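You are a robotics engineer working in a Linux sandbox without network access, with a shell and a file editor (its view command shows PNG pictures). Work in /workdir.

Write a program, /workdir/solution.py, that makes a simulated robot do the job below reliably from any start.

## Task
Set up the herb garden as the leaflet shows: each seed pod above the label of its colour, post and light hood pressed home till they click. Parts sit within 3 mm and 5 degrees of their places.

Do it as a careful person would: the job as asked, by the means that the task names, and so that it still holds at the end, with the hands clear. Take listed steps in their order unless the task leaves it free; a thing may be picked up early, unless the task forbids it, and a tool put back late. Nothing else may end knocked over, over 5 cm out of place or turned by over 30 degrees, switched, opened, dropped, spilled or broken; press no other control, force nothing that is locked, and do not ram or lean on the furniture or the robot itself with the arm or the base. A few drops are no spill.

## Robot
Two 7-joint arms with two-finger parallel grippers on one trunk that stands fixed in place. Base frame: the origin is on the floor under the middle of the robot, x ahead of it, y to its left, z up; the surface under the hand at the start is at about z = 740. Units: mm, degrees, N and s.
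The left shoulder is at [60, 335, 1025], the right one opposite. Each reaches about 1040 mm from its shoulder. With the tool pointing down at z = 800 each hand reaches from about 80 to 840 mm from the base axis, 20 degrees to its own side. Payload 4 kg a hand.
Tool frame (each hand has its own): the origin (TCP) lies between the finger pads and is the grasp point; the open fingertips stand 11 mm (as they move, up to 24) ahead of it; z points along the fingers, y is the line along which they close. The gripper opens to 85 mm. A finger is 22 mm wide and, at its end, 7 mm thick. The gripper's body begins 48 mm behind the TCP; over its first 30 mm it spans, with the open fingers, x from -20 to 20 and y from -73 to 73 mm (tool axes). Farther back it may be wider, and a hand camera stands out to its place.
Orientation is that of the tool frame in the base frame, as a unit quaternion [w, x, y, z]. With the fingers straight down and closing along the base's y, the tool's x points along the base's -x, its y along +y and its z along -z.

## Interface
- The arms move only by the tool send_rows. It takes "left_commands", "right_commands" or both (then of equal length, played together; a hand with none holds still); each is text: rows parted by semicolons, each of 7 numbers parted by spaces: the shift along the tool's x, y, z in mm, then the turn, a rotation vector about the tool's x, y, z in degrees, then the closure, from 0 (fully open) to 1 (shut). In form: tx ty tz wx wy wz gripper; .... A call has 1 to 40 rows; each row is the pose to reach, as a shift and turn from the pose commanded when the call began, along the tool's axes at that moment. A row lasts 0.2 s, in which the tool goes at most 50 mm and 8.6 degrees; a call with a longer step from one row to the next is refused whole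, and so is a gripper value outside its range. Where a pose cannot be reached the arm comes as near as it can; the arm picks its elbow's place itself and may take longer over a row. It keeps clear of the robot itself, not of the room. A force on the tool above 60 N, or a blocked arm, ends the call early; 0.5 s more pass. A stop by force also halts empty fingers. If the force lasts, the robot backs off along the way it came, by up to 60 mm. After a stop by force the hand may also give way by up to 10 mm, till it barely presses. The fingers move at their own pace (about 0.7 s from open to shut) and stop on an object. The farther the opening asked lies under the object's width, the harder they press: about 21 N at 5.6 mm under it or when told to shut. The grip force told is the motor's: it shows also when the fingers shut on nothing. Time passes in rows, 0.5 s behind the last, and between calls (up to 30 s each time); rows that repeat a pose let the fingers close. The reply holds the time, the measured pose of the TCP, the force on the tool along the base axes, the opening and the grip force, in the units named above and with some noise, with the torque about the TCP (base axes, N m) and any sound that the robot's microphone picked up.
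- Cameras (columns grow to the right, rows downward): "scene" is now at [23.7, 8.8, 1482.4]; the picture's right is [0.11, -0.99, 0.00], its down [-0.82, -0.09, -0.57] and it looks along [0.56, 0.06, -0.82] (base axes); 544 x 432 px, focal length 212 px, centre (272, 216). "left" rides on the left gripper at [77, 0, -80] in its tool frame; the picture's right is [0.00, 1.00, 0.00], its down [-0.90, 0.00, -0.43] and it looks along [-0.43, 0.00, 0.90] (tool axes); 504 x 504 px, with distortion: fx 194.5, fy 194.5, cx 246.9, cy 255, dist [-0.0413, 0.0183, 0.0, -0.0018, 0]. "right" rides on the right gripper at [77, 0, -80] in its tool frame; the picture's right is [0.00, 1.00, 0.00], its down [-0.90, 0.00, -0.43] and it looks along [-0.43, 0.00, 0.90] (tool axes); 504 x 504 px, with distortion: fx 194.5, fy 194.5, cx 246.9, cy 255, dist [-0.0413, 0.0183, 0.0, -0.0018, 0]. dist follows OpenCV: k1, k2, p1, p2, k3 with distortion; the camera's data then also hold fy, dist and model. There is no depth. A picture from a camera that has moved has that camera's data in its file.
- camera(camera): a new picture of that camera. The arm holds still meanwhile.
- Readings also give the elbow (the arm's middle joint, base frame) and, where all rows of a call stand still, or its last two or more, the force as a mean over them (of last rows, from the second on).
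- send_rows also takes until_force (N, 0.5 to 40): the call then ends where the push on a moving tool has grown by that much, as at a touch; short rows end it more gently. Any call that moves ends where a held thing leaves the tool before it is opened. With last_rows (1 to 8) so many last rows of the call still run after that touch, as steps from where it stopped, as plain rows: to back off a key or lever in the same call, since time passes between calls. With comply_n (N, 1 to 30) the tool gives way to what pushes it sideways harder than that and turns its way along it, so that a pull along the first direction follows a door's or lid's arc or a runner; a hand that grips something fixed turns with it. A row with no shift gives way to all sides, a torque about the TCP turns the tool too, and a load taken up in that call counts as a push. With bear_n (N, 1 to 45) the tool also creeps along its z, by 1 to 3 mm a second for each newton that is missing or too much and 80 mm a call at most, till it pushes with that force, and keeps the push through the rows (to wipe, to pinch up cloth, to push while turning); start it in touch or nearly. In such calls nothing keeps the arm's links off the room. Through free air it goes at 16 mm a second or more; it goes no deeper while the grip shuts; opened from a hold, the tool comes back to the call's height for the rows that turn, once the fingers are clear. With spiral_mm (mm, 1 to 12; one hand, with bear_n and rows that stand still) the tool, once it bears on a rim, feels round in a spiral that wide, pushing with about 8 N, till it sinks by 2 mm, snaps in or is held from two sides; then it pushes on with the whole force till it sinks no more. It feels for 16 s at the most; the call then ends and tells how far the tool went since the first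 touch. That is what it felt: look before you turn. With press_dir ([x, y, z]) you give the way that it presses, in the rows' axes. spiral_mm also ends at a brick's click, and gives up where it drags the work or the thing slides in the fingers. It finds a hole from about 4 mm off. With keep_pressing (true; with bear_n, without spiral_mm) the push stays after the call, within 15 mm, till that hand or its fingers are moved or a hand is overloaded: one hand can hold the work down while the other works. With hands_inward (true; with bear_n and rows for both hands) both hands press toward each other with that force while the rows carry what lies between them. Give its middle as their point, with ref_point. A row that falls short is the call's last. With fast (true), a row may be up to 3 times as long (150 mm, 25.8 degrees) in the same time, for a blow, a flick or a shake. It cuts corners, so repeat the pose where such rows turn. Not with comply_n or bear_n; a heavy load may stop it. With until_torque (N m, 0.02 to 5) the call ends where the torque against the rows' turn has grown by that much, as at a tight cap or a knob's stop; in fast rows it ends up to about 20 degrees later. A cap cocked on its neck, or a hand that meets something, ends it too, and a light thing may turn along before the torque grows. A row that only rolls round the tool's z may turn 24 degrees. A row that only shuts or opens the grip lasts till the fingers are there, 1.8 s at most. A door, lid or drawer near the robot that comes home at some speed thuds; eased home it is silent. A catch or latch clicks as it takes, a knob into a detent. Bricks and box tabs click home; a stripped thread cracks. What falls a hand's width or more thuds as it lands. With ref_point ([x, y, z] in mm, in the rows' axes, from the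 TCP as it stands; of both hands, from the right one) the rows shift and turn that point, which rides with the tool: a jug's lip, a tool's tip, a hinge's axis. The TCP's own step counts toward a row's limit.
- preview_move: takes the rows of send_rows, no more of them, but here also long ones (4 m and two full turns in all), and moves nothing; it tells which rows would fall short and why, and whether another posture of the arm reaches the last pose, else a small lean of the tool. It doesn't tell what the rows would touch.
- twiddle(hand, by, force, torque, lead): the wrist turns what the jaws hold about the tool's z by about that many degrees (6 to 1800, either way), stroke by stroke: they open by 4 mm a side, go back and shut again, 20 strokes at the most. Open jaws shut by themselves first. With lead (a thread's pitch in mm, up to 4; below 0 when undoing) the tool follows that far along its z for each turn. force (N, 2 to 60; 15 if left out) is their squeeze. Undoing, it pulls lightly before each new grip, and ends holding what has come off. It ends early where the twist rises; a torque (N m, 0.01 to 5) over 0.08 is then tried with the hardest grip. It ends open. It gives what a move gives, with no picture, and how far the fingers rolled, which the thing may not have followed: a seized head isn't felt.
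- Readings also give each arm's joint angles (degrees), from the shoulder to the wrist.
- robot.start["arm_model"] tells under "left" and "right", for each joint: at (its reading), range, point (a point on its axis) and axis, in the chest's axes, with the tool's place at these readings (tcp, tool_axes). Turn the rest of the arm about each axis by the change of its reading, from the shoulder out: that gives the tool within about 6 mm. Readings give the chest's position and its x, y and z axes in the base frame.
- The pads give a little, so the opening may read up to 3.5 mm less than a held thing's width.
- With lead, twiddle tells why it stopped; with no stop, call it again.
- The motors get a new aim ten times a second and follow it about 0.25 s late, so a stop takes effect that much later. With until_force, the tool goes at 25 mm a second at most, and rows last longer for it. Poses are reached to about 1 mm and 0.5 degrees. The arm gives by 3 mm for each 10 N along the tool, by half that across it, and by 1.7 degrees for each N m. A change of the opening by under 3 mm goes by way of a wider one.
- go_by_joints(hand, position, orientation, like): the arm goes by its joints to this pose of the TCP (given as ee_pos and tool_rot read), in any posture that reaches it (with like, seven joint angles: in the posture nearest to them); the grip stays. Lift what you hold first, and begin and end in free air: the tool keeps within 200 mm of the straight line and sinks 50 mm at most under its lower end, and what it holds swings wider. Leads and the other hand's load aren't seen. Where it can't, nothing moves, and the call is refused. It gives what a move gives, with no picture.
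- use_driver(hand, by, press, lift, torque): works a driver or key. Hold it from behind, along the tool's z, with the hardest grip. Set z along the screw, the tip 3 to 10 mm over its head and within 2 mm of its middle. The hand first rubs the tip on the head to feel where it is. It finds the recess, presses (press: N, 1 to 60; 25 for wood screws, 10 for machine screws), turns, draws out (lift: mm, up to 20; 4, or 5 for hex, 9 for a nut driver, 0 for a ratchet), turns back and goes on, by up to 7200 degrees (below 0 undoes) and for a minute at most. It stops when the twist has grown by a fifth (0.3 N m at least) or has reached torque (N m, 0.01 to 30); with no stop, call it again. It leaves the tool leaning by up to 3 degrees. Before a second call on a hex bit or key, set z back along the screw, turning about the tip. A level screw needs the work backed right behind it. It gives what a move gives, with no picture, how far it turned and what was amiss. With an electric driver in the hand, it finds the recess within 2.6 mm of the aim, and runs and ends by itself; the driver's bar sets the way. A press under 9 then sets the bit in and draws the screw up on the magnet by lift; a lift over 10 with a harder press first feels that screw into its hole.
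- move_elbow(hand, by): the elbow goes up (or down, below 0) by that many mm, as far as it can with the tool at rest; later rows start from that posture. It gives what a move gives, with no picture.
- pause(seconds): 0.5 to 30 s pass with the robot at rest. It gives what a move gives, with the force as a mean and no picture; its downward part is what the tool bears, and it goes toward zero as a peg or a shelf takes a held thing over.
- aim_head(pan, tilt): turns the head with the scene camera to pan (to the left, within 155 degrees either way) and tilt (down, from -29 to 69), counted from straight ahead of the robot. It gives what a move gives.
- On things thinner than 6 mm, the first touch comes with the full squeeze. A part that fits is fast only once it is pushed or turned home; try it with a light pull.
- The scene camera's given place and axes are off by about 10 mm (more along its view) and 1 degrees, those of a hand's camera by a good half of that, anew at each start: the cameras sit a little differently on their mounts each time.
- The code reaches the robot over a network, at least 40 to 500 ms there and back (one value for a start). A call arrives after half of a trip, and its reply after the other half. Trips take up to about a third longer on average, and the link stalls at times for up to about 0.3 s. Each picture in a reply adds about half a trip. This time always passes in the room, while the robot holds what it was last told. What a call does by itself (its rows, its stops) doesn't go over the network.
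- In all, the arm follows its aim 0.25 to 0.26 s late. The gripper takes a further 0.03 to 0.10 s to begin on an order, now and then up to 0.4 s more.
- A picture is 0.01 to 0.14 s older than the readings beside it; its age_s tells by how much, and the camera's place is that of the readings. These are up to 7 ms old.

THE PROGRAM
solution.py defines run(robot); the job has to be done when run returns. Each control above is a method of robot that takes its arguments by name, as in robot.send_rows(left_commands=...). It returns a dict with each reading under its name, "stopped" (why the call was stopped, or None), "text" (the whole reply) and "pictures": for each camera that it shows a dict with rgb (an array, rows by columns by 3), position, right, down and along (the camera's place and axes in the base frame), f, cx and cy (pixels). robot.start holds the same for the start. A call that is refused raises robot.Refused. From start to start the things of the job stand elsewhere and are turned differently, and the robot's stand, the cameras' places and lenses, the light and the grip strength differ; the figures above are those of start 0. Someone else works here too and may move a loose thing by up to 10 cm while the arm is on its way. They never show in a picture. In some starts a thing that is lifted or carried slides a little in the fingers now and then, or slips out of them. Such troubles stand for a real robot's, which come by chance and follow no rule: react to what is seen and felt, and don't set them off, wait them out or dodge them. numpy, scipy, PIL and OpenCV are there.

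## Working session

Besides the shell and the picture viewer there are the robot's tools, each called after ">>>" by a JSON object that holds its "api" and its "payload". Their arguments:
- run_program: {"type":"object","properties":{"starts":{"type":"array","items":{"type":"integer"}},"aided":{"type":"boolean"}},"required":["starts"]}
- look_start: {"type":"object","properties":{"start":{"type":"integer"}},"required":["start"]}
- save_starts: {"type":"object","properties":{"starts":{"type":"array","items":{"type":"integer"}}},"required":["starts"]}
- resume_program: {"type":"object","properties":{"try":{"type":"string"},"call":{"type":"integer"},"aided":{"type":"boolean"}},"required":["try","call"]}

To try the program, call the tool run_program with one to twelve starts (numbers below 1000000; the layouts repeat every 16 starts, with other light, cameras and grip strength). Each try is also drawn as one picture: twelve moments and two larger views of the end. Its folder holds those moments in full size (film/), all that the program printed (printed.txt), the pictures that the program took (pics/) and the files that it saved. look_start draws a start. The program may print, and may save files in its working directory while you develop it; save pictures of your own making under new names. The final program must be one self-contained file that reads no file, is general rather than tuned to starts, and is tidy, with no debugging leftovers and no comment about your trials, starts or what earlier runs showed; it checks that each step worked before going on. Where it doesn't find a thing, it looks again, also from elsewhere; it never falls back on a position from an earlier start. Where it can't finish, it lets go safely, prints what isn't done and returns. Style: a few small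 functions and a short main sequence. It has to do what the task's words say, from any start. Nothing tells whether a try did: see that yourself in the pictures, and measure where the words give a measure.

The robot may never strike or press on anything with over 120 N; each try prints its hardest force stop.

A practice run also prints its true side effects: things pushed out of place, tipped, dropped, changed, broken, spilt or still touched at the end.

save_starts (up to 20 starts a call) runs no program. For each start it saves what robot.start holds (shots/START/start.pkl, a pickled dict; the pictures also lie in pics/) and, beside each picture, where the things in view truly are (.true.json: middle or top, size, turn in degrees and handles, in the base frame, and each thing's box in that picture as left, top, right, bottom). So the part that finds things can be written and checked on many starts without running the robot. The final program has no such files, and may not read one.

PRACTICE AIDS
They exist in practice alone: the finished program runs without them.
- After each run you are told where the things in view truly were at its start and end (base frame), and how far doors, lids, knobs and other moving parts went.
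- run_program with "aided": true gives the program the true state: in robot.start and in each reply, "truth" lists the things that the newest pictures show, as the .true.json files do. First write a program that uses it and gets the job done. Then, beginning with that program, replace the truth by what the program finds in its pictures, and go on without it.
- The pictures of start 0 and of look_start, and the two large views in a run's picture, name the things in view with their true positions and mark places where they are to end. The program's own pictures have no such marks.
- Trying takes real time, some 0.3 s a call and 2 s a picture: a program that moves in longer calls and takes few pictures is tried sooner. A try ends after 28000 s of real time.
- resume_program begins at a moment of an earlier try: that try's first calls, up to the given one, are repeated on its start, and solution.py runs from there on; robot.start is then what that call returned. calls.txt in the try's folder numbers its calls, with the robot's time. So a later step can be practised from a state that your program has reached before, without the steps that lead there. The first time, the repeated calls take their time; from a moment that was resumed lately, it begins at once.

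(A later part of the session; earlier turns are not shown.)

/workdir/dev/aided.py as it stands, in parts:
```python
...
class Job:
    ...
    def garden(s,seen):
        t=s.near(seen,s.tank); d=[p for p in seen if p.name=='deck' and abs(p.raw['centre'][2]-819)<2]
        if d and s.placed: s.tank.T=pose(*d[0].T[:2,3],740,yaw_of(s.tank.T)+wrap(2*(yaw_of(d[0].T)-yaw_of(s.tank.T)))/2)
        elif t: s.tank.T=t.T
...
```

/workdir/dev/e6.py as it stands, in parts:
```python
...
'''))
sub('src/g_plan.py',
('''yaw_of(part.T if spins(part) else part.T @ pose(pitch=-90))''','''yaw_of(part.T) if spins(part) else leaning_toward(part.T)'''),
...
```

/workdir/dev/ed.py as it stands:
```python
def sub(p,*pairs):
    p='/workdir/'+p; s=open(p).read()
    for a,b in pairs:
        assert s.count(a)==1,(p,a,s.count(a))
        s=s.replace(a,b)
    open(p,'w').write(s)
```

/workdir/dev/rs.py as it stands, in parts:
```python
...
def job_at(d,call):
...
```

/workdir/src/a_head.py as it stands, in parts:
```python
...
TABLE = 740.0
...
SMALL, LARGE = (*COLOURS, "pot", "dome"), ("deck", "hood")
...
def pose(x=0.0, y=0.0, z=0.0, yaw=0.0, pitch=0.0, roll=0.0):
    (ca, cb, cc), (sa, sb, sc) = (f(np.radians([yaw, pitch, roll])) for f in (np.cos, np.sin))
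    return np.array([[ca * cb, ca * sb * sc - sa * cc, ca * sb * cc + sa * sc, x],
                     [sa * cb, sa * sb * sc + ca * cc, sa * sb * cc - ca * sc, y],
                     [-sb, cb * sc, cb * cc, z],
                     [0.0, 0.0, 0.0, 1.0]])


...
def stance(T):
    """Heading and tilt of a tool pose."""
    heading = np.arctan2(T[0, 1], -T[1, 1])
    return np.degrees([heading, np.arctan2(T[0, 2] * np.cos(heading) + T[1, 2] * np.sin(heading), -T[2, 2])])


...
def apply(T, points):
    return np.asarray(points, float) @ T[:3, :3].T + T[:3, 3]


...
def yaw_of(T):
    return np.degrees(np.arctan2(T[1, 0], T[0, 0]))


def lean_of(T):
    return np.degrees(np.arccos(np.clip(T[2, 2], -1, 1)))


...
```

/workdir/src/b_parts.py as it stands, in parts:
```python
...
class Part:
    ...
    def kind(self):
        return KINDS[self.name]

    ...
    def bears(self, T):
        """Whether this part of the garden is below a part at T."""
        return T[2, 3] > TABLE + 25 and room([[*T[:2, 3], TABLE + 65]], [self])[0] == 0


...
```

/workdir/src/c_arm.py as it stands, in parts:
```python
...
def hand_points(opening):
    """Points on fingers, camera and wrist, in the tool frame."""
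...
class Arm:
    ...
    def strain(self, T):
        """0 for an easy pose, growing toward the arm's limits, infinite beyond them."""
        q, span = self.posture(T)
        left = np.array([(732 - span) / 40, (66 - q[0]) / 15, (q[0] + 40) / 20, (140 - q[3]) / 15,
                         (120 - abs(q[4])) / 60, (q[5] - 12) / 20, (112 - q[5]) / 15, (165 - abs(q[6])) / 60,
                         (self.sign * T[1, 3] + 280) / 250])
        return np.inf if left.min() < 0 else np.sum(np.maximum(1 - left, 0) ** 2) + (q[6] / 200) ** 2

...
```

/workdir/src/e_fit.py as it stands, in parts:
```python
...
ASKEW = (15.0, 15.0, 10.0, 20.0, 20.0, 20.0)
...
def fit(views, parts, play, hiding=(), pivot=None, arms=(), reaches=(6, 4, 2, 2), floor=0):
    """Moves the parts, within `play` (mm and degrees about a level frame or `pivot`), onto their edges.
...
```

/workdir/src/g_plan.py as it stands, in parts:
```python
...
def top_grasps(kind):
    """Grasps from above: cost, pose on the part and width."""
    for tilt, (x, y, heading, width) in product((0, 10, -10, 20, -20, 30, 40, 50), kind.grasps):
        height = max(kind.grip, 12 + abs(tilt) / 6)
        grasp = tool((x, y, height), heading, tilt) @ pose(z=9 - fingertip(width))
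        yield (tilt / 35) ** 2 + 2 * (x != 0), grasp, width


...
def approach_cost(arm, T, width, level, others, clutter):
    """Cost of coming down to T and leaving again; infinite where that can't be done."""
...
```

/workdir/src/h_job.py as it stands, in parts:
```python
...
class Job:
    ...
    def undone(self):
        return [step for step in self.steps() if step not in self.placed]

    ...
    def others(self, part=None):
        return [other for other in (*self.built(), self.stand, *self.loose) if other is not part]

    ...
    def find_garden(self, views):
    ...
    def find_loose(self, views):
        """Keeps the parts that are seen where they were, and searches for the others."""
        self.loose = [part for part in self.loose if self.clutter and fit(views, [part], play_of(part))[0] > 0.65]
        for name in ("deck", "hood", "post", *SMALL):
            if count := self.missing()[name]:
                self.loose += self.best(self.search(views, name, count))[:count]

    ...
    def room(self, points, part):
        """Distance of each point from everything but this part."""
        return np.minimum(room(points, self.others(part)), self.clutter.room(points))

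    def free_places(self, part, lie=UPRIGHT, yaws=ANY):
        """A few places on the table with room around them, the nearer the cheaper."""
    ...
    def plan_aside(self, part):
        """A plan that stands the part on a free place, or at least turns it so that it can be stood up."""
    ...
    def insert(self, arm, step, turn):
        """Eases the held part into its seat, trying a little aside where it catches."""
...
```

```bash
cd /workdir; cat src/h_job.py src/z_main.py
```

```text
# ---------------------------------------------------------------- the job

# Places to look from: x, y, heading and tilt of the hand.
LOOKOUTS = {"right": ((520, -40, 40, 10), (600, -130, -30, 15), (640, -270, -5, 20), (400, -300, -20, 5)),
            "left": ((520, 100, -50, 10), (700, 330, 5, 25), (560, 400, 70, 10), (380, 250, -10, 5))}
NUDGES = [(0, 0), (0, 0)] + [(r * np.cos(a), r * np.sin(a)) for r in (1.0, 1.9) for a in 2.5 * np.arange(5) + r]


class Job:
    def __init__(self, robot):
        self.robot, self.arms = robot, [Arm(robot, side) for side in LOOKOUTS]
        self.first_views = [View(arm, robot.start["pictures"][arm.side]) for arm in self.arms]
        self.garden = self.clutter = self.labels = self.stand = None
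        self.loose, self.placed, self.homes = [], [], {}
        self.mistaken = []       # places where a close look did not show the part
        self.doubt = "nothing has been looked at"
        self.surveys, self.failures, self.chance = 0, 0, np.random.default_rng(0)

    # ---- what is where

    def steps(self):
        """Every part with its seat on the garden, in the leaflet's order."""
        rows = [zip(names, HOLES, [0] * 4) for names in (["pot"] * 4, self.labels or COLOURS, ["dome"] * 4)]
        return [("deck", 0, 0), *(step for row in rows for step in row), ("post", 0, SOCKET), ("hood", 0, 0)]

    def undone(self):
        return [step for step in self.steps() if step not in self.placed]

    def seated(self, step):
        name, x, y = step
        return Part(name, self.garden @ pose(x, y, KINDS[name].seat))

    def built(self):
        return [Part("tank", self.garden), *map(self.seated, self.placed)]

    def others(self, part=None):
        return [other for other in (*self.built(), self.stand, *self.loose) if other is not part]

    def survey(self):
        """Looks over the table with both hands, from new angles each time, and finds all the parts."""
        views, self.first_views = self.first_views, []
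        swerve = (0, -1, 1)[self.surveys % 3]
        self.surveys += 1
        for arm in self.arms:
            self.make_way(arm)
            arm.open(85)
            for x, y, heading, tilt in LOOKOUTS[arm.side]:
                arm.swing(tool((x - 15 * abs(swerve), y + 20 * swerve, TRAVEL), heading + 15 * swerve, tilt))
                views.append(arm.look())
        if self.clutter is None:
            self.calibrate(views)
        self.find_garden(views)
        self.find_loose(views)
        if self.clutter is None:
            if self.missing():
                raise Trouble(f"not to be seen: {', '.join(self.missing())}")
            self.homes = {part.name: part.T for part in self.loose}
            self.stand = Part("stand", raised(self.homes["post"], -6))
            self.clutter = Clutter(views, pieces_above(self.others(), TABLE))
        if self.labels is None:
            self.labels = read_labels(views, self.garden) or self.look_at_labels(views)
        self.doubt = None

    def calibrate(self, views):
        """Takes the table's colour and corrects the cameras' places, on more and more of the parts."""
        for arm in self.arms:
            arm.wood = wood_colour([view for view in views if view.arm is arm])
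        for names in (("deck", "tank"), ("deck", "tank", "hood"), ("deck", "tank", "hood", *COLOURS, "pot")):
            parts = []
            for name in names:
                count = 4 if name == "pot" else 1
                parts += self.best(candidates(views, name, count, parts), 0)[:count]
            fit(views, parts, STANDING, arms=self.arms, reaches=(8, 6, 4, 3, 2, 2))

    def look_at_labels(self, views):
        """Takes the camera round to the tank's front until the labels can be read."""
        def cost(option):
            arm, T = option
            eye = apply(inv(self.garden) @ T, [77, 0, -80])
            return approach_cost(arm, T, 73, TABLE, self.others(), self.clutter) + abs(eye[1] + 190) / 40

        for u in (0, -70, 70):
            options = [(arm, tool(apply(self.garden, (u, y, 200)), heading, tilt)) for arm in self.arms
                       for y in (-50, -80, -110) for heading in ANY for tilt in (0, 15)]
            arm, T = min(options, key=cost)
            if cost((arm, T)) < np.inf:
                self.come_over(arm, T, 73)
                views.append(arm.look())
                if labels := read_labels(views, self.garden):
                    return labels
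        raise Trouble("the labels can't be read")

    def best(self, found, least=0.18):
        """The likely ones of the parts found, best first and one for each place."""
        parts = []
        found = [(merit / 2 ** sum(np.linalg.norm(part.middle - place) < 12 for place in self.mistaken), part)
                 for merit, part in found]
        for merit, part in sorted(found, key=lambda entry: -entry[0]):
            known_other = self.clutter and np.median(self.clutter.room(part.body)) < 4
            if merit > least and not known_other and room([part.middle], parts)[0] > 4:
                parts.append(part)
        return parts

    def find_garden(self, views):
        name, level = ("deck", TABLE + KINDS["deck"].seat) if self.placed else ("tank", TABLE)
        found = list(candidates(views, name, 1, [], level))
        if self.garden is not None:
            known = Part(name, raised(self.garden, level - TABLE))
            found.append((fit(views, [known], STANDING)[0], known))
        if not (likely := self.best(found)):
            raise Trouble("the tank is not to be seen")
        T = likely[0].T
        flip = 180 * (bool(self.placed) and T[:3, 0] @ self.garden[:3, 0] < 0)
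        self.garden = pose(*T[:2, 3], TABLE, yaw_of(T) + flip)

    def search(self, views, name, count):
        """Places where parts of this kind may be, each with its merit."""
        kind, built = KINDS[name], self.built()
        known = built + self.loose
        yield from candidates(views, name, count, known, TABLE + 6 * (name == "post"))
        if not self.clutter:     # nothing can have fallen yet
            return
        yield from candidates(views, name, count, known, TABLE, kind.falls)
        yield from askew(views, name, built)
        for level in (TABLE, TABLE + 36) * (name == "post"):         # beside its stand or on it
            yield from candidates(views, name, count, known, level)
        for level, lies in ((kind.seat, [UPRIGHT]), (74 if self.placed else 70, [UPRIGHT, *kind.falls])):
            for merit, part in candidates(views, name, count, known, TABLE + level, lies):
                if any(other.bears(part.T) for other in built):
                    yield merit * (0.65 if name == "dome" else 1), part

    def find_loose(self, views):
        """Keeps the parts that are seen where they were, and searches for the others."""
        self.loose = [part for part in self.loose if self.clutter and fit(views, [part], play_of(part))[0] > 0.65]
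        for name in ("deck", "hood", "post", *SMALL):
            if count := self.missing()[name]:
                self.loose += self.best(self.search(views, name, count))[:count]

    def missing(self):
        return Counter(step[0] for step in self.undone()) - Counter(part.name for part in self.loose)

    def find_garden_again(self, view, held=()):
        """Measures the garden in a close picture."""
        tank, *placed = self.built()
        base = placed[0] if placed else tank
        hiding = [piece for part in (*placed[1:], *held) for piece in part.pieces]
        if fit([view], [base], (3, 3, 0.05, 1.5, 0.01, 0.01), hiding, reaches=(7, 4, 2, 2))[0] < 0.4:
            raise Trouble("the garden is not where it was")
        self.garden = pose(*base.T[:2, 3], TABLE, yaw_of(base.T))

    def shows_seated(self, arm, step):
        """Whether the part of this step is seen to sit in its place, from here or from a little higher."""
        for height in (0, 25):
            if height:
                arm.go(raised(arm.aim, height))
            view = arm.look()
            if self.placed:
                self.find_garden_again(view, [self.seated(step)])
            part = self.seated(step)
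            floor = TABLE + (68 if part.name in ("deck", "pot") else 90)
            support = fit([view], [part], (2, 2, 2, 1, 2, 2), floor=floor)[0]
            off = abs(part.middle - self.seated(step).middle)
            level = part.name != "deck" or off[2] < 1.7 and lean_of(part.T) < 2
            if support > (0.55 if part.kind.clicks else 0.68) and max(off) < 4 and level:
                return True
        return False

    # ---- planning

    def plan(self, part, grasps, goals, ignored=()):
        """Plans a move; the oftener the step has failed, the more freely it picks among the grasps."""
        grasps = [(cost + min(self.failures, 4) * self.chance.random() / 2, *grasp) for cost, *grasp in grasps]
        others = [other for other in self.others(part) if other not in ignored]
        return plan_move(self.arms, part, sorted(grasps, key=lambda grasp: grasp[0]), goals, others, self.clutter)

    def room(self, points, part):
        """Distance of each point from everything but this part."""
        return np.minimum(room(points, self.others(part)), self.clutter.room(points))

    def free_places(self, part, lie=UPRIGHT, yaws=ANY):
        """A few places on the table with room around them, the nearer the cheaper."""
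        if part.name in LARGE:
            return [(0, self.homes[part.name])]
        spots, places = grid(np.arange(440, 701, 20), np.arange(-320, 441, 20), [TABLE + 20]).reshape(-1, 3), []
        free = self.room(spots, part) - abs(spots[:, 0] - 580) / 20
        while free.max() > 45 and len(places) < 6 * len(yaws):
            spot = spots[free.argmax()]
            free[np.linalg.norm(spots - spot, axis=1) < 110] = 0
            rest = pose(*spot[:2]) @ resting(part.name, lie, TABLE).T
            places += [(gap(rest, part.T) / 300, pose(*rest[:3, 3], yaw) @ lie) for yaw in yaws]
        return [(cost, T) for cost, T in places if self.room(Part(part.name, T).body, part).min() > 20]

    def plan_aside(self, part):
        """A plan that stands the part on a free place, or at least turns it so that it can be stood up."""
        standing = self.free_places(part)
        if spins(part) and part.foot < TABLE + 3:        # some of the grasps are to be square to the garden
            part.T = pose(*part.T[:3, 3], yaw_of(self.garden), lean_of(part.T))
        if part.name in LARGE or lean_of(part.T) < 20:
            return self.plan(part, off_centre(top_grasps(part.kind)), standing)
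        plan = self.plan(part, side_grasps(part), standing)
        if plan and plan.cost < 6:
            return plan
        lying, falls = [], part.kind.falls[:1] if part.name in SMALL else part.kind.falls
        for cost, T in self.free_places(part, max(falls, key=lambda lie: lie[2, :3] @ part.T[2, :3]), (-110, -80, 80, 110)):
            turned = Part(part.name, T)
            if onward := self.plan(turned, side_grasps(turned), standing[::2], [part]):
                lying.append((cost + onward.cost + 2, T))
        return self.plan(part, off_centre(side_grasps(part)), standing + lying)

    def plan_seating(self, part, step):
        """A plan that takes the part straight to its seat, if it stands so that this can be done."""
        if lean_of(part.T) < 3 and (part.name in SMALL or not self.built()[0].bears(part.T)):
            goals = [(0, self.seated(step).T @ pose(yaw=turn)) for turn in part.kind.turns]
            return self.plan(part, top_grasps(part.kind), goals)

    # ---- moving

    def make_way(self, arm=None):
        """Lifts both hands, and takes those aside that are not this one."""
        for other in self.arms:
            other.rise(self.clutter)
            aside = tool((330, 400 * other.sign, 1030), 0, 0)
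            if other is not arm and gap(other.pose, aside) > 30:
                other.swing(aside)

    def come_over(self, arm, T, width=None):
        """Goes up, across and down to a hand's width above T, opening for a part of this width."""
        self.make_way(arm)
        *knee, top = arm.way_up(T, self.clutter)
        arm.swing(top)
        if width:
            arm.closure = 1 - (width + 12) / 85
        arm.go(*(stop for stop in knee if stop[2, 3] > T[2, 3] + 50), raised(T, 50))

    def is_as_thought(self, part, view):
        """Tries the other ways a part may lie against a close picture, and keeps the best."""
        _, half_x, half_y, height = part.mark
        if half_x > half_y:
            return True
        lies = [UPRIGHT, *part.kind.falls] if self.surveys > 1 and part.name in SMALL else [UPRIGHT]
        x, y, _ = apply(part.T, [0, 0, height])
        support, rival = max((best_lie([view], resting(part.name, lie, part.foot), x, y, 0) for lie in lies),
                             key=lambda entry: entry[0])
        if support < max(fit([view], [part], play_of(part))[0] + 0.1, 0.55):
            return True
        part.T = rival.T
        return False

    def pick(self, part, plan):
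        """Looks, goes round the part, looks again and grips it.

        Gives False where the first look shows that it needs another plan.
        """
        def shift(view, reaches=(7, 4, 2, 2), least=0.35):
            before = Part(part.name, part.T)
            if fit([view], [part], play_of(part), reaches=reaches)[0] < least:
                self.mistaken.append(before.middle)
                self.loose.remove(part)
                raise Trouble(f"the {part.name} is not where it was")
            return gap(part.T, before.T)

        arm, part.T = plan.arm, plan.start
        self.come_over(arm, part.T @ plan.grasp, plan.width)
        view = arm.look()
        if not self.is_as_thought(part, view) or shift(view, (9, 5, 3, 2), 0.55 if part.name == "dome" else 0.35) > 8:
            return False
        target = part.T @ plan.grasp
        if not arm.move(raised(target, 45), target, step=5, until_force=5) or shift(arm.look()) > 6:
            raise Trouble(f"the fingers did not get round the {part.name}")
        if not arm.grip(part, plan.width, 5.5):
            self.mistaken.append(part.middle)
            raise Trouble(f"the fingers did not close on the {part.name}")
        if part.kind.clicks:     # the pads have squared it and set it between them
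            arm.hold = inv(plan.grasp @ untwist(twist(inv(arm.hold @ plan.grasp)) * [1, 0, 1, 0, 1, 0]))
        else:
            shift(arm.look())
            arm.hold = inv(arm.pose) @ part.T
        return True

    def carry(self, arm, T):
        """Takes the held part to T: close over everything, or high up where it has to be turned over."""
        end, load = T @ inv(arm.hold), Part(arm.part.name, arm.hold).body
        level = arm.aim[2, :3] @ end[2, :3] > 0.94
        if way := level and low_way(arm, end, load, self.others(arm.part), self.clutter):
            arm.go(*way)
        else:
            self.come_over(arm, raised(end, -50))

    def set_down(self, arm, T):
        self.carry(arm, raised(T, 45))
        end = T @ inv(arm.hold)
        if arm.move(raised(end, 8), step=4, until_force=3):
            arm.move(raised(end, -25), step=1.3, until_force=3)
        arm.let_go()
        arm.part.T = T

    def unload(self):
        """Puts what a hand still holds back where it came from or, failing that, straight down."""
        for arm in self.arms:
            if arm.held_width and not arm.clicked:
                with suppress(Trouble):
                    arm.move(raised(arm.aim, 45))
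                    self.set_down(arm, arm.part.T)
            if arm.held_width:
                arm.move(raised(arm.aim, TABLE - arm.aim[2, 3]), step=4, until_force=3)
                arm.let_go()

    def aim_at(self, arm, step, turn):
        """Measures the garden and the held part anew; gives the hand's pose with the part seated."""
        view = arm.look()
        held = held_part(arm, view)
        if held.name not in LARGE:
            self.find_garden_again(view, [held])
        return self.seated(step).T @ pose(yaw=turn) @ inv(held.T) @ arm.pose

    def insert(self, arm, step, turn):
        """Eases the held part into its seat, trying a little aside where it catches."""
        kind = KINDS[step[0]]
        arm.go(raised(self.aim_at(arm, step, turn), kind.lead))
        force, pace, search = (15, 2.0, 1.7) if kind.clicks else (3, 1.3, 1.0)
        for nudge in search * np.array(NUDGES):
            seat = pose(*nudge) @ self.aim_at(arm, step, turn)
            arm.move(raised(seat, kind.lead - 3), raised(seat, -5 - 0.4 * force), step=pace, until_force=force)
            short = arm.pose[2, 3] - seat[2, 3]
            if short < -5 and arm.give < 0.5 and not arm.clicked:
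                raise Trouble(f"there is nothing under the {step[0]}")
            if short < kind.slack or kind.clicks and arm.clicked:
                return seat
            arm.go(raised(arm.aim, arm.give + max(kind.lead - short, 3)))
        raise Trouble(f"the {step[0]} does not go in")

    def press_home(self, arm, seat):
        """Presses harder where no click has come yet."""
        if not arm.clicked:
            arm.move(raised(arm.aim, (seat - arm.aim)[2, 3] - 10), step=2, until_force=20)
        if not arm.clicked and (arm.give < 2 or arm.pose[2, 3] - seat[2, 3] > 1.5):
            raise Trouble("it does not click home")
        arm.clicked = True

    # ---- the steps

    def fit_in(self, part, step, plan):
        """Takes a part to its seat and sees that it sits there."""
        arm = plan.arm
        if part.name in LARGE:   # in the hand it will hide the garden
            self.come_over(arm, plan.goal @ plan.grasp, plan.width)
            self.find_garden_again(arm.look())
        if not self.pick(part, plan):
            return
        self.carry(arm, raised(plan.goal, part.kind.lead + 25))
        seat = self.insert(arm, step, yaw_of(inv(self.garden) @ plan.goal))
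        if part.kind.clicks:
            self.press_home(arm, seat)
        arm.let_go()
        if not (self.shows_seated(arm, step) or part.kind.clicks):
            raise Trouble(f"the {part.name} is not in its place")
        self.tick_off(step, [part])

    def tick_off(self, step, parts):
        self.loose = [part for part in self.loose if part not in parts]
        self.placed.append(step)
        self.failures = 0

    def look_in_seats(self):
        """Sees whether the part that is next has come to sit in one of its places."""
        first = self.undone()[0]
        for step in (step for step in self.undone() if step[0] == first[0]):
            seated = self.seated(step)
            there = [part for part in self.loose if part.name == seated.name and gap(part.T, seated.T) < 15]
            if there or self.missing()[seated.name] or step == first and self.surveys > 1:
                if plan := self.plan(seated, top_grasps(seated.kind), [(0, seated.T)], there):
                    self.come_over(plan.arm, plan.start @ plan.grasp, plan.width)
                    if self.shows_seated(plan.arm, step):
                        self.tick_off(step, there)

    def advance(self):
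        """Does the next step of the leaflet, or what has to come before it."""
        if self.doubt:
            self.unload()
            self.survey()
            return self.look_in_seats()
        step = self.undone()[0]
        parts = sorted((part for part in self.loose if part.name == step[0]), key=lambda part: gap(part.T, self.garden))
        if not parts:
            raise Trouble(f"the {step[0]} is not to be seen")
        for part in parts:
            if plan := self.plan_seating(part, step):
                return self.fit_in(part, step, plan)
        around = [other for other in self.loose if other.name in SMALL and 0 < gap(other.T, parts[0].T) < 130]
        for part in parts + sorted(around, key=lambda other: gap(other.T, parts[0].T)):
            if plan := self.plan_aside(part):
                return self.pick(part, plan) and self.set_down(plan.arm, plan.goal)
        raise Trouble(f"the {step[0]} can't be gripped where it is")

    def withdraw(self):
        self.unload()
        self.make_way()

    def attempt(self, action):
        try:
            action()
        except (Trouble, self.robot.Refused) as trouble:
            self.doubt = trouble
            self.failures += 1


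def run(robot):
    job, tries = Job(robot), Counter()
    while job.undone() and tries[len(job.placed)] < TRIES:
        tries[len(job.placed)] += 1
        job.attempt(job.advance)
    job.attempt(job.withdraw)
    if job.undone():
        print("Not done:", ", ".join(name for name, *_ in job.undone()))
        print("Because", job.doubt or "the tries for this step are used up")
```

```bash
cd /workdir; cp -r src src_v023; cat dev/rs.py dev/drop.py dev/spy.py dev/sum.py; cat dev/common.py
```

```text
"""offline re-survey: job_at(rundir, call) -> job, views, truth"""
from sv import *
import re
def calls(d): return sorted(int(f.split('/c')[-1][:-4]) for f in glob.glob(d+'/c[0-9]*.pkl'))
def surveys(d): return [int(l.split()[1]) for l in open(d+'/log.txt') if l.startswith('survey')]
def job_at(d,call):
    arms,get=load_run(d); C=[k for k in calls(d) if get(k)[1]['where'][-1]=='survey' and k<=call]
    cache=d+'/job0.pkl'; j=saved_job(32); j.arms=[arms['right'],arms['left']]; j.surveys=2
    if not os.path.exists(cache):
        V=[get(k)[0] for k in C[:8]]; j.clutter=j.garden=None; j.loose=[]; j.find_garden(V); j.find_loose(V); j.homes={p.name:p.T for p in j.loose}
        j.stand=Part('stand',raised(j.homes['post'],-6)); c=Clutter(V,pieces_above(j.others(),TABLE)); pickle.dump(([(p.name,p.T) for p in j.loose],c.taken,np.float32(c.field)),open(cache,'wb'))
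    j.clutter=Clutter.__new__(Clutter); H,j.clutter.taken,j.clutter.field=pickle.load(open(cache,'rb')); j.homes=dict(H); j.loose=[Part(*h) for h in H]; j.stand=Part('stand',raised(j.homes['post'],-6))
    L=open(d+'/log.txt').read().split('\n'); i=[n for n,l in enumerate(L) if l.startswith(f'survey {call} ')][0]
    m=re.search(r'\[ *(-?[\d.]+) +(-?[\d.]+) *\] (-?\d+)',L[i]); j.garden=pose(float(m[1]),float(m[2]),TABLE,float(m[3]))
    st=[eval(l[5:l.index(')')+1]) for l in L[:i] if l.startswith('STEP')]; j.placed=j.steps()[:j.steps().index(st[-1])] if st else []
    j.loose=[p for p in j.loose if any(s[0]==p.name for s in j.undone())]
    R=[get(k) for k in C[-8:]]; tr={}
    for v,r in R:
        for t in r.get('truth') or []: tr[t['name'],tuple(t['centre'])]=t
    return j,[v for v,r in R],list(tr.values())
def short(t): w=t['name'].split(); return w[0] if w[-1]=='pod' else w[-1]
def centre(p): c,h=HT.get(p.name,(0,47)); return apply(p.T,[0,c,h/2])
if __name__=='__main__':
    d=glob.glob('/workdir/runs/'+sys.argv[1].replace('_','_start'))[0]; j,V,tr=job_at(d,int(sys.argv[2])); names=sys.argv[3:]
    j.find_garden(V); b=j.best
    def best(found,*a):
        found=list(found)
        if found and found[0][1].name in names:
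            for m,p in sorted(found,key=lambda e:-e[0])[:5]: print('  ',p.name,round(m,2),centre(p),int(lean_of(p.T)))
        return b(found,*a)
    j.best=best; t=time.time(); j.find_loose(V); print(round(time.time()-t),[(short(t),t['centre'],t['yaw'],t['tilt']) for t in tr if short(t) in names])

DROP={'armed':False,'n':Counter()}
_send=Arm.send
def send(self,rows,**o):
    if DROP['armed'] and len(rows)>3:
        DROP['armed']=False; i=int(DROP['rng'].integers(len(rows)//3,len(rows)-2)); rows=rows[:i+4]
        w=self.held_width; self.held_width=None
        text=";".join(" ".join(f"{v:.3f}" for v in (*twist(inv(self.aim) @ T), 1.0 if k<i else 0.0)) for k,T in enumerate(rows))
        self.note(self.robot.send_rows(**{f"{self.side}_commands": text}),rows[-1]); self.closure=0.0
        raise Trouble(f'DROP at {rows[i][:3,3].round()}')
    return _send(self,rows,**o)
Arm.send=send
_carry=Job.carry
def carry(self,arm,T):
    part=arm.part
    if 'rng' not in DROP: DROP['rng']=np.random.default_rng(int(abs(self.garden[0,3]*1000)))
    k=len(self.placed)
    if traceback.extract_stack()[-2].name=='fit_in' and DROP['n'][k]<PLAN(part.name)[0] and DROP['rng'].random()<PLAN(part.name)[1]:
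        DROP['n'][k]+=1; DROP['armed']=True
    return _carry(self,arm,T)
Job.carry=carry
def truths():
    seen={}
    for r in SPY.recent[-8:]:
        for t in r or []: seen[t['name'],tuple(t['centre'])]=t
    return [(t['name'][-9:],t['centre'],t['yaw'],t['tilt']) for t in seen.values() if t['tilt']>2 and t['name'].split()[-1] in('pod','pot','dome','deck','post','hood')]
hook(Job,'find_loose',lambda r,j,v:j.clutter and say('! tilted',truths(),'found',[(p.name,p.middle.round().tolist(),int(lean_of(p.T))) for p in j.loose if lean_of(p.T)>2 or p.foot>750],'missing',dict(j.missing())))


import pickle, time, traceback
_log = open('log.txt', 'w')
def say(*a): print(*a, file=_log, flush=True)
class Spy:
    def __init__(s,robot): s.r=robot; s.start=robot.start; s.Refused=robot.Refused; s.f=open('spy.txt','w'); s.k=0; s.last=robot.start; s.truth=None; s.recent=[]
    def __getattr__(s,n):
        def f(**k):
            s.k+=1
            try: r=getattr(s.r,n)(**k)
            except s.Refused as e: print(s.k,n,'REFUSED',e,file=s.f,flush=True); raise
            if n=='camera':
                d=dict(r); d['readings']={a:b for a,b in s.last.items() if a not in('pictures','truth')}; d['where']=[x.name for x in traceback.extract_stack()][-5:-2]; s.truth=r.get('truth'); s.recent.append(s.truth)
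                pickle.dump(d,open(f'c{s.k:03d}.pkl','wb'))
            else:
                s.last=r; h=k.get('hand') or ('left' if 'left_commands' in k else 'right')
                print(s.k,n[:4],[x.name for x in traceback.extract_stack() if x.name not in('send','move','go','<genexpr>','f','g')][-1],r['t'],h,r[h+'_ee_pos'],'w',r[h+'_grip_width'],'F',r[h+'_ft_force'],np.round(r[h+'_joint angles']).astype(int).tolist(),(r['stopped'] or '')[:70],[l for l in r['text'].split('\n') if 'heard' in l] or '',file=s.f,flush=True)
            return r
        return f
HT={'tank':(18,70),'deck':(0,30),'pot':(0,39),'dome':(0,37),'post':(0,170),'hood':(31,24)}
def true_err(p):
    best=None
    for t in SPY.truth or []:
        w=t['name'].split(); n=w[0] if w[-1]=='pod' else w[-1]
        if n!=p.name or (n=='pot' and w[0]!='net'): continue
        c,h=HT.get(n,(0,47)); e=apply(p.T,[0,c,h/2])-t['centre']
        if best is None or np.linalg.norm(e)<np.linalg.norm(best[:3]): best=np.r_[e,wrap(2*(yaw_of(p.T)-t['yaw']))/2*(p.kind.turns!=ANY),lean_of(p.T)-t['tilt']]
    return '' if best is None else f'err {best.round(1)}'
_fit=fit
def fit(views,parts,play,*a,**k):
    T0=parts[0].T; u=_fit(views,parts,play,*a,**k); who=traceback.extract_stack()[-2].name
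    if who not in('best_lie','winnow','<listcomp>'): say('   ',SPY.k,who,parts[0].name,u.round(2),'d',(parts[0].T-T0)[:3,3].round(1),round(yaw_of(inv(T0)@parts[0].T),1),true_err(parts[0]))
    return u
def hook(cls,name,after=None,before=None):
    old=getattr(cls,name)
    def g(*a,**k):
        if before: before(*a)
        try: r=old(*a,**k)
        except Trouble as e:
            if name=='advance': say('! TROUBLE',name,e,'call',SPY.k)
            raise
        if after: after(r,*a)
        return r
    setattr(cls,name,g)
hook(Job,'survey',lambda r,j:say('survey',SPY.k,j.labels,j.garden[:2,3].round(1),round(yaw_of(j.garden)),[(p.name,*p.middle.round().astype(int).tolist(),int(lean_of(p.T))) for p in j.loose],[a.camera_fix.round(1).tolist() for a in j.arms]))
hook(Job,'advance',before=lambda j:j.doubt or say('STEP',j.undone()[0],'call',SPY.k))
hook(Job,'plan_aside',lambda r,j,p:say('! aside',p.name,int(lean_of(p.T)),r and int(lean_of(r.goal)),'call',SPY.k))
hook(Job,'pick',before=lambda j,p,q:say('  plan',round(q.cost,2),q.arm.side,p.T[:2,3].round(),stance(q.start@q.grasp).round(),stance(q.goal@q.grasp).round(),'w',q.width))
hook(Job,'insert',lambda r,j,arm,*a:say('  in',round(arm.pose[2,3]-r[2,3],1),'n',SPY.aims-1,'call',SPY.k),before=lambda *a:setattr(SPY,'aims',0))
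hook(Job,'aim_at',before=lambda *a:setattr(SPY,'aims',SPY.aims+1))
hook(Job,'press_home',lambda r,j,arm,s:say('  pressed',round(arm.pose[2,3]-s[2,3],1),arm.clicked))
TRIES=12
hook(Job,'aim_at',lambda r,j,arm,st,t:st[0] not in SMALL and say('   held',true_err(Part(st[0],arm.pose@arm.hold))))
_run=run
def run(robot):
    global SPY
    np.set_printoptions(suppress=True,linewidth=250); SPY=Spy(robot); t=time.process_time(); _run(SPY); say('END',SPY.k,SPY.last['t'],'cpu',round(time.process_time()-t))
import sys,re
for d in sys.argv[1:]:
    out=[]; last=None
    for l in open(d+'/log.txt'):
        l=l.strip().replace('.0,',',').replace('.0]',']')
        if l.startswith('STEP'):
            n=l.split("'")[1]; out.append('|'+n[:3]+('@'+l.split()[-1] if out and '!' in out[-1] else ''))
        elif l.startswith('in ') and not l.split()[3]=='1': out.append(f'in{l.split()[1]}x{l.split()[3]}')
        elif l.startswith('! tilted'):
            t=eval(l[9:l.index(' found')]); f=eval(l[l.index(' found')+7:l.index(' missing')]); m=l[l.index('missing')+8:]
            s='!{'+' '.join(f"{a.split()[-1][:3]}{[int(v) for v in c]}{e}".replace(' ','') for a,c,_,e in t)+'>'+' '.join(f"{a[:3]}{[int(v) for v in c]}{e}".replace(' ','') for a,c,e in f)+(' MISS' if m!='{}' else '')+'}'
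            out.append(s if s!=last else '!{=}'); last=s
        elif l.startswith('!'): out.append(re.sub(r'TROUBLE advance |the |call ','',l).replace('! ','!').replace('. ',' '))
        elif l.startswith('END'): out.append(l)
    s=' '.join(out); s=re.sub(r'(\|\w\w\w )+(?=\|)','.. ',s)
    print('==',d[-12:],s[:int(__import__('os').environ.get('N',1000))],'\n')
import pickle,glob,sys,json,time,os
for f in sorted(glob.glob('/workdir/src/[a-y]_*.py')): exec(compile(open(f).read(),f,'exec'))
class Rb: pass
def arms_for(start):
    rb=Rb(); rb.start=start; return {s:Arm(rb,s) for s in('left','right')}
def view_of(r,arms):
    side,pic=list(r['pictures'].items())[0]; a=arms[side]
    if 'readings' in r: a.reading=r['readings']
    return View(a,pic)
def survey(s):
    L=pickle.load(open(f'/workdir/runs/010_start{s}/survey.pkl','rb')); arms=arms_for(pickle.load(open(f'/workdir/shots/{s}/start.pkl','rb')))
    tr={}
    for r in L:
        for t in r['truth']: tr[t['name'],tuple(t['centre'])]=t
    return arms,[view_of(r,arms) for r in L[:9]],list(tr.values())
def sheet(ims,f,cols):
    h=max(i.shape[0] for i in ims); w=max(i.shape[1] for i in ims); W=np.zeros((h*((len(ims)+cols-1)//cols),w*cols,3),np.uint8)
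    for i,m in enumerate(ims):
        m=np.clip(m,0,255); W[i//cols*h:i//cols*h+m.shape[0],i%cols*w:i%cols*w+m.shape[1]]=m if m.ndim==3 else m[...,None]
    cv2.imwrite('/workdir/dev/'+f,W[...,::-1])
HT={'tank':(18,70),'deck':(0,30),'pot':(0,39),'dome':(0,37),'post':(0,170),'hood':(31,24)}
def truth_parts(tr):
    out=[]
    for t in tr:
        w=t['name'].split(); n=w[0] if w[-1]=='pod' else w[-1]
        if n not in KINDS or (n=='pot' and w[0]!='net'): continue
        c,h=HT.get(n,(0,47)); T=pose(*t['centre'],t['yaw'])@pose(0,-c,-h/2)
        if abs(T[2,3]-740)<1.1: T[2,3]=740
        p=Part(n,T); p.raw=t; out.append(p)
    return out
def run_pics(d):
    s=int(d.split('start')[-1]); st=pickle.load(open(f'/workdir/shots/{s}/start.pkl','rb')); arms=arms_for(st)
    V=[View(a,st['pictures'][k]) for k,a in arms.items()]; F=sorted(glob.glob(d+'/p[0-9]*.pkl')); tr={}
    for f in F[:7]:
        r=pickle.load(open(f,'rb')); V.append(view_of(r,arms))
        for t in r['truth']: tr[t['name'],tuple(t['centre'])]=t
    return arms,V,list(tr.values()),F[7:]
def all_surveys():
    for s in (1,2,3,4,8,10,12,15): yield (s,*survey(s))
    for d in sorted(glob.glob('/workdir/runs/01[12]_*')): yield (int(d.split('start')[-1]),*run_pics(d)[:3])
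def set_wood(arms,V):
    for a in arms.values(): a.wood=wood_colour([v for v in V if v.arm is a])
def overlay(v,parts,size=300,hiding=(),gain=1.4):
    Q=[];O=[]
    for p in parts:
        for o in p.kind.outlines:
            P,g,off=find_edges(v,o,p.T,2,v.open&~v.cover(hiding,2)); Q.append(v.project(P)); O.append(off)
    q=np.vstack(Q); O=np.concatenate(O)
    if not len(q): return np.zeros((size,size,3))
    c=(q.min(0)+q.max(0))/2; h=(q.max(0)-q.min(0)).max()/2+10; k=size/2/h
    im=cv2.warpAffine(np.clip(v.rgb*gain*110/np.median(v.rgb[:300]),0,255).astype(np.uint8),np.array([[k,0,size/2-k*c[0]],[0,k,size/2-k*c[1]]]),(size,size),flags=cv2.INTER_CUBIC)
    for a,o in zip((q-c)*k+size/2,O): cv2.circle(im,tuple(np.round(a).astype(int)),1,(0,255,255) if abs(o)<1 else (255,0,255),-1)
    return im
def load_run(d,upto=9):
    """arms (calibrated as in the run), function k->(view,reply)"""
    import re
    F=sorted(glob.glob(d+'/c[0-9]*.pkl'),key=lambda f:int(f.split('/c')[-1][:-4])); R=[pickle.load(open(f,'rb')) for f in F[:8]]
    arms=arms_for(R[0]['readings']); V=[view_of(r,arms) for r in R]; set_wood(arms,V)
    l=[l for l in open(d+'/log.txt') if l.startswith('survey')][0]; fx=eval(l[l.rindex('[['):])
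    arms['right'].camera_fix,arms['left'].camera_fix=np.array(fx[0]),np.array(fx[1])
    def get(k):
        r=pickle.load(open(f'{d}/c{k:03d}.pkl','rb')); return view_of(r,arms),r
    return arms,get
def aided_pics(pat):
    for d in sorted(glob.glob('/workdir/runs/01[12]_*')):
        s=int(d.split('start')[-1]); arms=arms_for(pickle.load(open(f'/workdir/shots/{s}/start.pkl','rb')))
        for k,(f,w) in pickle.load(open(d+'/cal.pkl','rb')).items(): arms[k].camera_fix,arms[k].wood=f,w
        for f in sorted(glob.glob(f'{d}/p*_{pat}.pkl')):
            r=pickle.load(open(f,'rb')); yield s,view_of(r,arms),r
```

```bash
cd /workdir; cat dev/t44.py; cat dev/t31.py; cat dev/show.py; cat dev/sv.py | head -60
```

```text
src=open('t26.py').read().replace("    res.append(","""    if log[-1]!='ok':
        O=j.others(p); G=off_centre(side_grasps(p)); A=[(round(float(approach_cost(a,p.T@g,w,TABLE,O,j.clutter)),1),a.side[0],stance(p.T@g).round().tolist(),round(g[2,3])) for c,g,w in G for a in j.arms]
        print('   picks',sum(a[0]<99 for a in A),sorted(A)[:3],'room',j.room(p.body,p).min().round(),'st',len(j.free_places(p)),'ly',len(j.free_places(p,lie,(-110,-80,80,110))))
    res.append(""")
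exec(src)
from sv import *
for s in [1,2,3,4,8,10,12,15,23,32,37,38,41,43][int(sys.argv[1])::2]:
    j=saved_job(s); j.doubt=None; out=[]; t0=time.time()
    def fit_in(part,step,plan):
        a=plan.arm; a.aim=plan.start@plan.grasp; a.hold=inv(plan.grasp); a.part=part; W=[]; a.go=lambda *w:W.extend(w); j.come_over=lambda *x:out.append("HIGH")
        j.carry(a,raised(plan.goal,part.kind.lead+25)); out.append(f"{plan.cost:.1f}"); j.tick_off(step,[part])
    def pick(part,plan): raise Trouble('aside '+part.name)
    j.fit_in,j.pick=fit_in,pick
    try:
        while j.undone(): j.advance()
    except Trouble as e: out.append(str(e))
    print(s,round(time.time()-t0),*out,flush=True)
from common import *
import sys
ims=[]
for a in sys.argv[1:]:
    d,k=a.split(':'); d=glob.glob('/workdir/runs/'+d.replace('_','_start'))[0]
    r=pickle.load(open(f'{d}/c{int(k):03d}.pkl','rb')); im=list(r['pictures'].values())[0]['rgb']; im=np.clip(im*(130/np.median(im[:300])),0,255).astype(np.uint8).copy()
    cv2.putText(im,a,(5,495),0,.7,(255,255,0),2); ims.append(im)
sheet(ims,'a.png',min(3,len(ims)) if len(ims)!=4 else 2)
from common import *
np.set_printoptions(suppress=True,linewidth=220,precision=1)
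LOOKOUTS.update(left=(),right=())
def job_for(arms,V):
    j=Job.__new__(Job); j.arms=[arms['right'],arms['left']]; j.garden=j.clutter=j.labels=j.stand=None; j.loose=[]; j.placed=[]; j.surveys=0; j.mistaken=[]
    j.first_views=list(V); j.make_way=lambda a:None
    def co(arm,T,w): j.note=(arm.side,T[:3,3].round(),stance(T).round(),apply(inv(j.garden)@T,[77,0,-80]).round()); raise Trouble('look')
    j.come_over=co; j.note=''
    for a in j.arms: a.open=lambda w:None
    try: j.survey()
    except Trouble as e:
        if str(e)!='look': raise
    del j.make_way,j.come_over
    for a in j.arms: del a.open
    return j
if __name__=='__main__':
  for s,arms,V,tr in all_surveys():
    if s%2!=int(sys.argv[1]): continue
    t0=time.time(); j=job_for(arms,V)
    P=truth_parts(tr); err=sorted([(round(min(gap(p.T,q.T)+(abs(wrap(len(p.kind.turns)*yaw_of(inv(p.T)@q.T)))/3 if len(p.kind.turns)<3 else 0) for q in j.others() if q.name==p.name),1).item(),p.name) for p in P])[-3:]
    print(s,err,j.labels==COLOURS,j.note,round(time.time()-t0),flush=True)
    pickle.dump((j.garden,[(p.name,p.T) for p in j.loose],j.stand.T,j.clutter.taken,j.clutter.field,[(a.camera_fix,a.wood) for a in j.arms]),open(f'job{s}.pkl','wb'))
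def saved_job(s):
    g,loose,stand,taken,field,cal=pickle.load(open(f'/workdir/dev/job{s}.pkl','rb'))
    arms=arms_for(pickle.load(open(f'/workdir/shots/{s}/start.pkl','rb')))
    j=Job.__new__(Job); j.arms=[arms['right'],arms['left']]; j.garden=g; j.labels=COLOURS; j.stand=Part('stand',stand); j.loose=[Part(*p) for p in loose]; j.placed=[]; j.mistaken=[]; j.failures=0; j.chance=np.random.default_rng(0); j.homes={p.name:p.T for p in j.loose}
    j.clutter=Clutter.__new__(Clutter); j.clutter.taken,j.clutter.field=taken,field
    return j
```

```bash
cd /workdir/dev; cat > /tmp/e1.py <<'EOF'
import sys; sys.path.insert(0,'/workdir/dev')
from ed import sub
sub('src/h_job.py',
('''        if part.name in LARGE:
            return [(0, self.homes[part.name])]
        spots, places''','''        spots, places'''),
('''        return [(cost, T) for cost, T in places if self.room(Part(part.name, T).body, part).min() > 20]
''','''        places = [(cost, T) for cost, T in places if self.room(Part(part.name, T).body, part).min() > 20]
        return places + [(0, self.homes[part.name] @ pose(yaw=turn)) for turn in part.kind.turns if part.name in LARGE]
'''),
)
sub('src/g_plan.py',
('product((0, 10, -10, 20, -20, 30, 40, 50), kind.grasps)','product((0, 10, -10, 20, -20, 30, 40, 50, -30), kind.grasps)'),
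('yield (tilt / 35) ** 2 + 2 * (x != 0), grasp, width','yield (tilt / 35) ** 2 + 2 * (x != 0) + 3 * (tilt < -20), grasp, width'))
EOF
cd /workdir; python3 /tmp/e1.py; cd dev; grep -n "aside\|TROUBLE\|tilted" ../runs/023_start117/log.txt | cut -c1-220 | head -8;  grep -n "aside\|TROUBLE\|tilted" ../runs/023_start120/log.txt | cut -c1-220 | head -8; grep -n "aside\|TROUBLE\|tilted" ../runs/023_start121/log.txt | cut -c1-220 | tail -8; grep -n "aside\|TROUBLE\|tilted" ../runs/023_start118/log.txt | cut -c1-220 | head -8
```

```text
11:! TROUBLE advance DROP at [584.  -4. 869.] call 33
28:! tilted [('ting deck', [607.0, -3.0, 825.0], -89.0, 9)] found [('deck', [606.0, -2.0, 816.0], 9)] missing {}
31:! aside deck 9 None call 53
32:! TROUBLE advance the deck can't be gripped where it is call 53
49:! tilted [('ting deck', [607.0, -3.0, 825.0], -89.0, 9)] found [('deck', [607.0, -2.0, 816.0], 9)] missing {}
52:! aside deck 9 None call 73
53:! TROUBLE advance the deck can't be gripped where it is call 73
70:! tilted [('ting deck', [607.0, -3.0, 825.0], -89.0, 9)] found [('deck', [607.0, -2.0, 816.0], 9)] missing {}
11:! TROUBLE advance DROP at [701. -11. 869.] call 33
28:! tilted [('ting deck', [731.0, 0.0, 785.0], -68.0, 52)] found [('deck', [724.0, -5.0, 776.0], 48)] missing {}
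33:! aside deck 48 None call 59
34:! TROUBLE advance the deck can't be gripped where it is call 59
51:! tilted [('ting deck', [731.0, 0.0, 785.0], -68.0, 52)] found [('deck', [723.0, -3.0, 777.0], 49)] missing {}
56:! aside deck 49 None call 85
57:! TROUBLE advance the deck can't be gripped where it is call 85
74:! tilted [('ting deck', [731.0, 0.0, 785.0], -68.0, 52)] found [('deck', [723.0, -3.0, 777.0], 49)] missing {}
348:! TROUBLE advance the dome can't be gripped where it is call 544
353:! tilted [('ting dome', [627.0, -83.0, 758.0], -31.0, 180)] found [('dome', [625.0, -85.0, 758.0], 179)] missing {}
360:! aside dome 179 None call 570
361:! TROUBLE advance the dome can't be gripped where it is call 570
366:! tilted [('ting dome', [627.0, -83.0, 758.0], -31.0, 180)] found [('dome', [625.0, -84.0, 758.0], 179)] missing {}
373:! aside dome 179 None call 595
374:! TROUBLE advance the dome can't be gripped where it is call 595
379:! tilted [('ting dome', [627.0, -83.0, 758.0], -31.0, 180)] found [('dome', [626.0, -84.0, 758.0], 179)] missing {}
11:! TROUBLE advance DROP at [548. -17. 882.] call 32
28:! tilted [('ting deck', [547.0, -14.0, 804.0], -91.0, 25)] found [('deck', [551.0, -14.0, 796.0], 28)] missing {}
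33:! aside deck 28 0 call 58
40:! TROUBLE advance the garden is not where it was call 76
42:! TROUBLE advance the tank is not to be seen call 97
44:! TROUBLE advance the tank is not to be seen call 117
46:! TROUBLE advance the tank is not to be seen call 137
48:! TROUBLE advance the tank is not to be seen call 157
```

```bash
cd /workdir/dev; cat > t46.py <<'EOF'
from rs import *
for key in sys.argv[1:]:
    d,c=key.split(':'); d=glob.glob('/workdir/runs/'+d.replace('_','_start'))[0]
    j,V,tr=job_at(d,int(c)); j.find_garden(V); j.find_loose(V); name=j.undone()[0][0]
    for p in [p for p in j.loose if p.name==name]:
        t=time.time(); pl=j.plan_aside(p)
        print(key,p.name,p.middle,round(lean_of(p.T)),'foot',round(p.foot),'floor',round(p.floor),'places',len(j.free_places(p)), pl and (round(pl.cost,1),pl.arm.side,stance(pl.start@pl.grasp),stance(pl.goal@pl.grasp),pl.goal[:3,3],round(lean_of(pl.goal))),round(time.time()-t),flush=True)
        if p.name=='deck':
            O=[o for o in j.others(p) if not o.bears(p.T)]
            print(' picks',sorted((round(approach_cost(a,p.T@g,w,p.floor,O,j.clutter)+c,1),a.side,*stance(g).round()) for c,g,w in top_grasps(p.kind) for a in j.arms)[:4])
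            H=j.homes['deck']; print(' home',H[:3,3],sorted((round(approach_cost(a,H@g,w,TABLE,j.others(p),j.clutter)+c,1),a.side,*stance(g).round()) for c,g,w in top_grasps(p.kind) for a in j.arms)[:4])
EOF
grep -h "^survey" ../runs/023_start117/log.txt ../runs/023_start120/log.txt | cut -c1-50 | awk 'NR<3||NR>9' | head; grep -h "^survey" ../runs/023_start121/log.txt | tail -3 | cut -c1-30;  python3 t46.py 023_117:53 2>&1 | sed 's/np.float64//g' & python3 t46.py 023_120:53 2>&1 | sed 's/np.float64//g'; wait
```

```text
survey 20 ('green', 'blue', 'red', 'yellow') [555.
survey 53 ('green', 'blue', 'red', 'yellow') [555.
survey 105 ('green', 'blue', 'red', 'yellow') [514
survey 131 ('green', 'blue', 'red', 'yellow') [514
survey 157 ('green', 'blue', 'red', 'yellow') [514
survey 564 ('green', 'blue', '
survey 590 ('green', 'blue', '
survey 616 ('green', 'blue', '
023_120:53 deck [721.8 -20.6 769. ] 60 foot 726 floor 726 places 2 None 0
 picks [(inf, 'left', (-165.0), (-30.0)), (inf, 'left', (-165.0), (-20.0)), (inf, 'left', (-165.0), (-10.0)), (inf, 'left', (-165.0), (0.0))]
 home [768.8 -23.1 740. ] [((0.8), 'left', (30.0), (30.0)), ((0.8), 'left', (45.0), (30.0)), ((0.8), 'left', (60.0), (30.0)), ((0.8), 'left', (75.0), (30.0))]
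023_117:53 deck [606.2  -1.9 815.8] 10 foot 808 floor 814 places 4 ((0.9), 'right', array([ 1., 20.]), array([ 0.1, 30. ]), array([723.7,   1.1, 740. ]), 0) 1
 picks [((0.2), 'left', (-120.0), (10.0)), ((0.2), 'left', (-105.0), (10.0)), ((0.2), 'right', (-90.0), (10.0)), ((0.2), 'right', (-75.0), (10.0))]
 home [723.7   1.1 740. ] [((0.9), 'left', (-90.0), (30.0)), ((0.9), 'right', (-90.0), (30.0)), ((1.2), 'left', (-150.0), (20.0)), ((1.2), 'left', (-75.0), (30.0))]
```

```bash
cd /workdir/dev; python3 show.py 023_120:$(ls ../runs/023_start120/c0*.pkl | sed 's/.*c0*//;s/.pkl//' | awk '$1>33 && $1<=53' | sed -n 1p) 023_120:$(ls ../runs/023_start120/c0*.pkl | sed 's/.*c0*//;s/.pkl//' | awk '$1>33 && $1<=53' | sed -n 2p); cat > t47.py <<'EOF'
from rs import *
d='/workdir/runs/023_start120'
j,V,tr=job_at(d,53); j.find_garden(V); print(j.garden[:2,3],yaw_of(j.garden))
for s in (1,-1):
  p=Part('deck',pose(731,0,785,-68,0,52*s)@pose(z=-15)); print(s,p.foot,p.T[:3,2],fit(V,[p],ASKEW,reaches=(3,2,2)),p.middle,lean_of(p.T),p.foot)
  if p.T[0,2]>0:
    O=j.others(); O=[o for o in O if o.name!='deck']; R=[]
    for c,g,w in top_grasps(p.kind):
      for a in j.arms:
        T=p.T@g
        if abs(T[2,1])<.5 and T[2,2]<0:
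            P=apply(T,hand_points(w+12)); R.append((round(j.clutter.room(P).min()+6),round(room(P,O).min()),round(a.strain(T),1),a.side,stance(g).round().tolist(),stance(T).round().tolist(),approach_cost(a,T,w,TABLE,O,j.clutter)))
    for r in sorted([r for r in R if r[2]<99],reverse=True)[:8]: print(r)
EOF
python3 t47.py | sed 's/np.float64//g'
```

```text
[515.   36.8] 171.84360108122104
1 739.7846742017971 [-0.7 -0.3  0.6] [0.1] [736.8   3.  777.8] 45.84785634438135 741.794549347716
-1 739.7846742017971 [0.7 0.3 0.6] [0.6] [724.   -2.4 779. ] 51.62465394229389 739.7960440330289
(8, 46, (0.0), 'left', [60.0, 50.0], [2.0, 3.0], (5.2333896845156325))
(2, 38, (0.7), 'left', [75.0, 50.0], [12.0, -1.0], inf)
```

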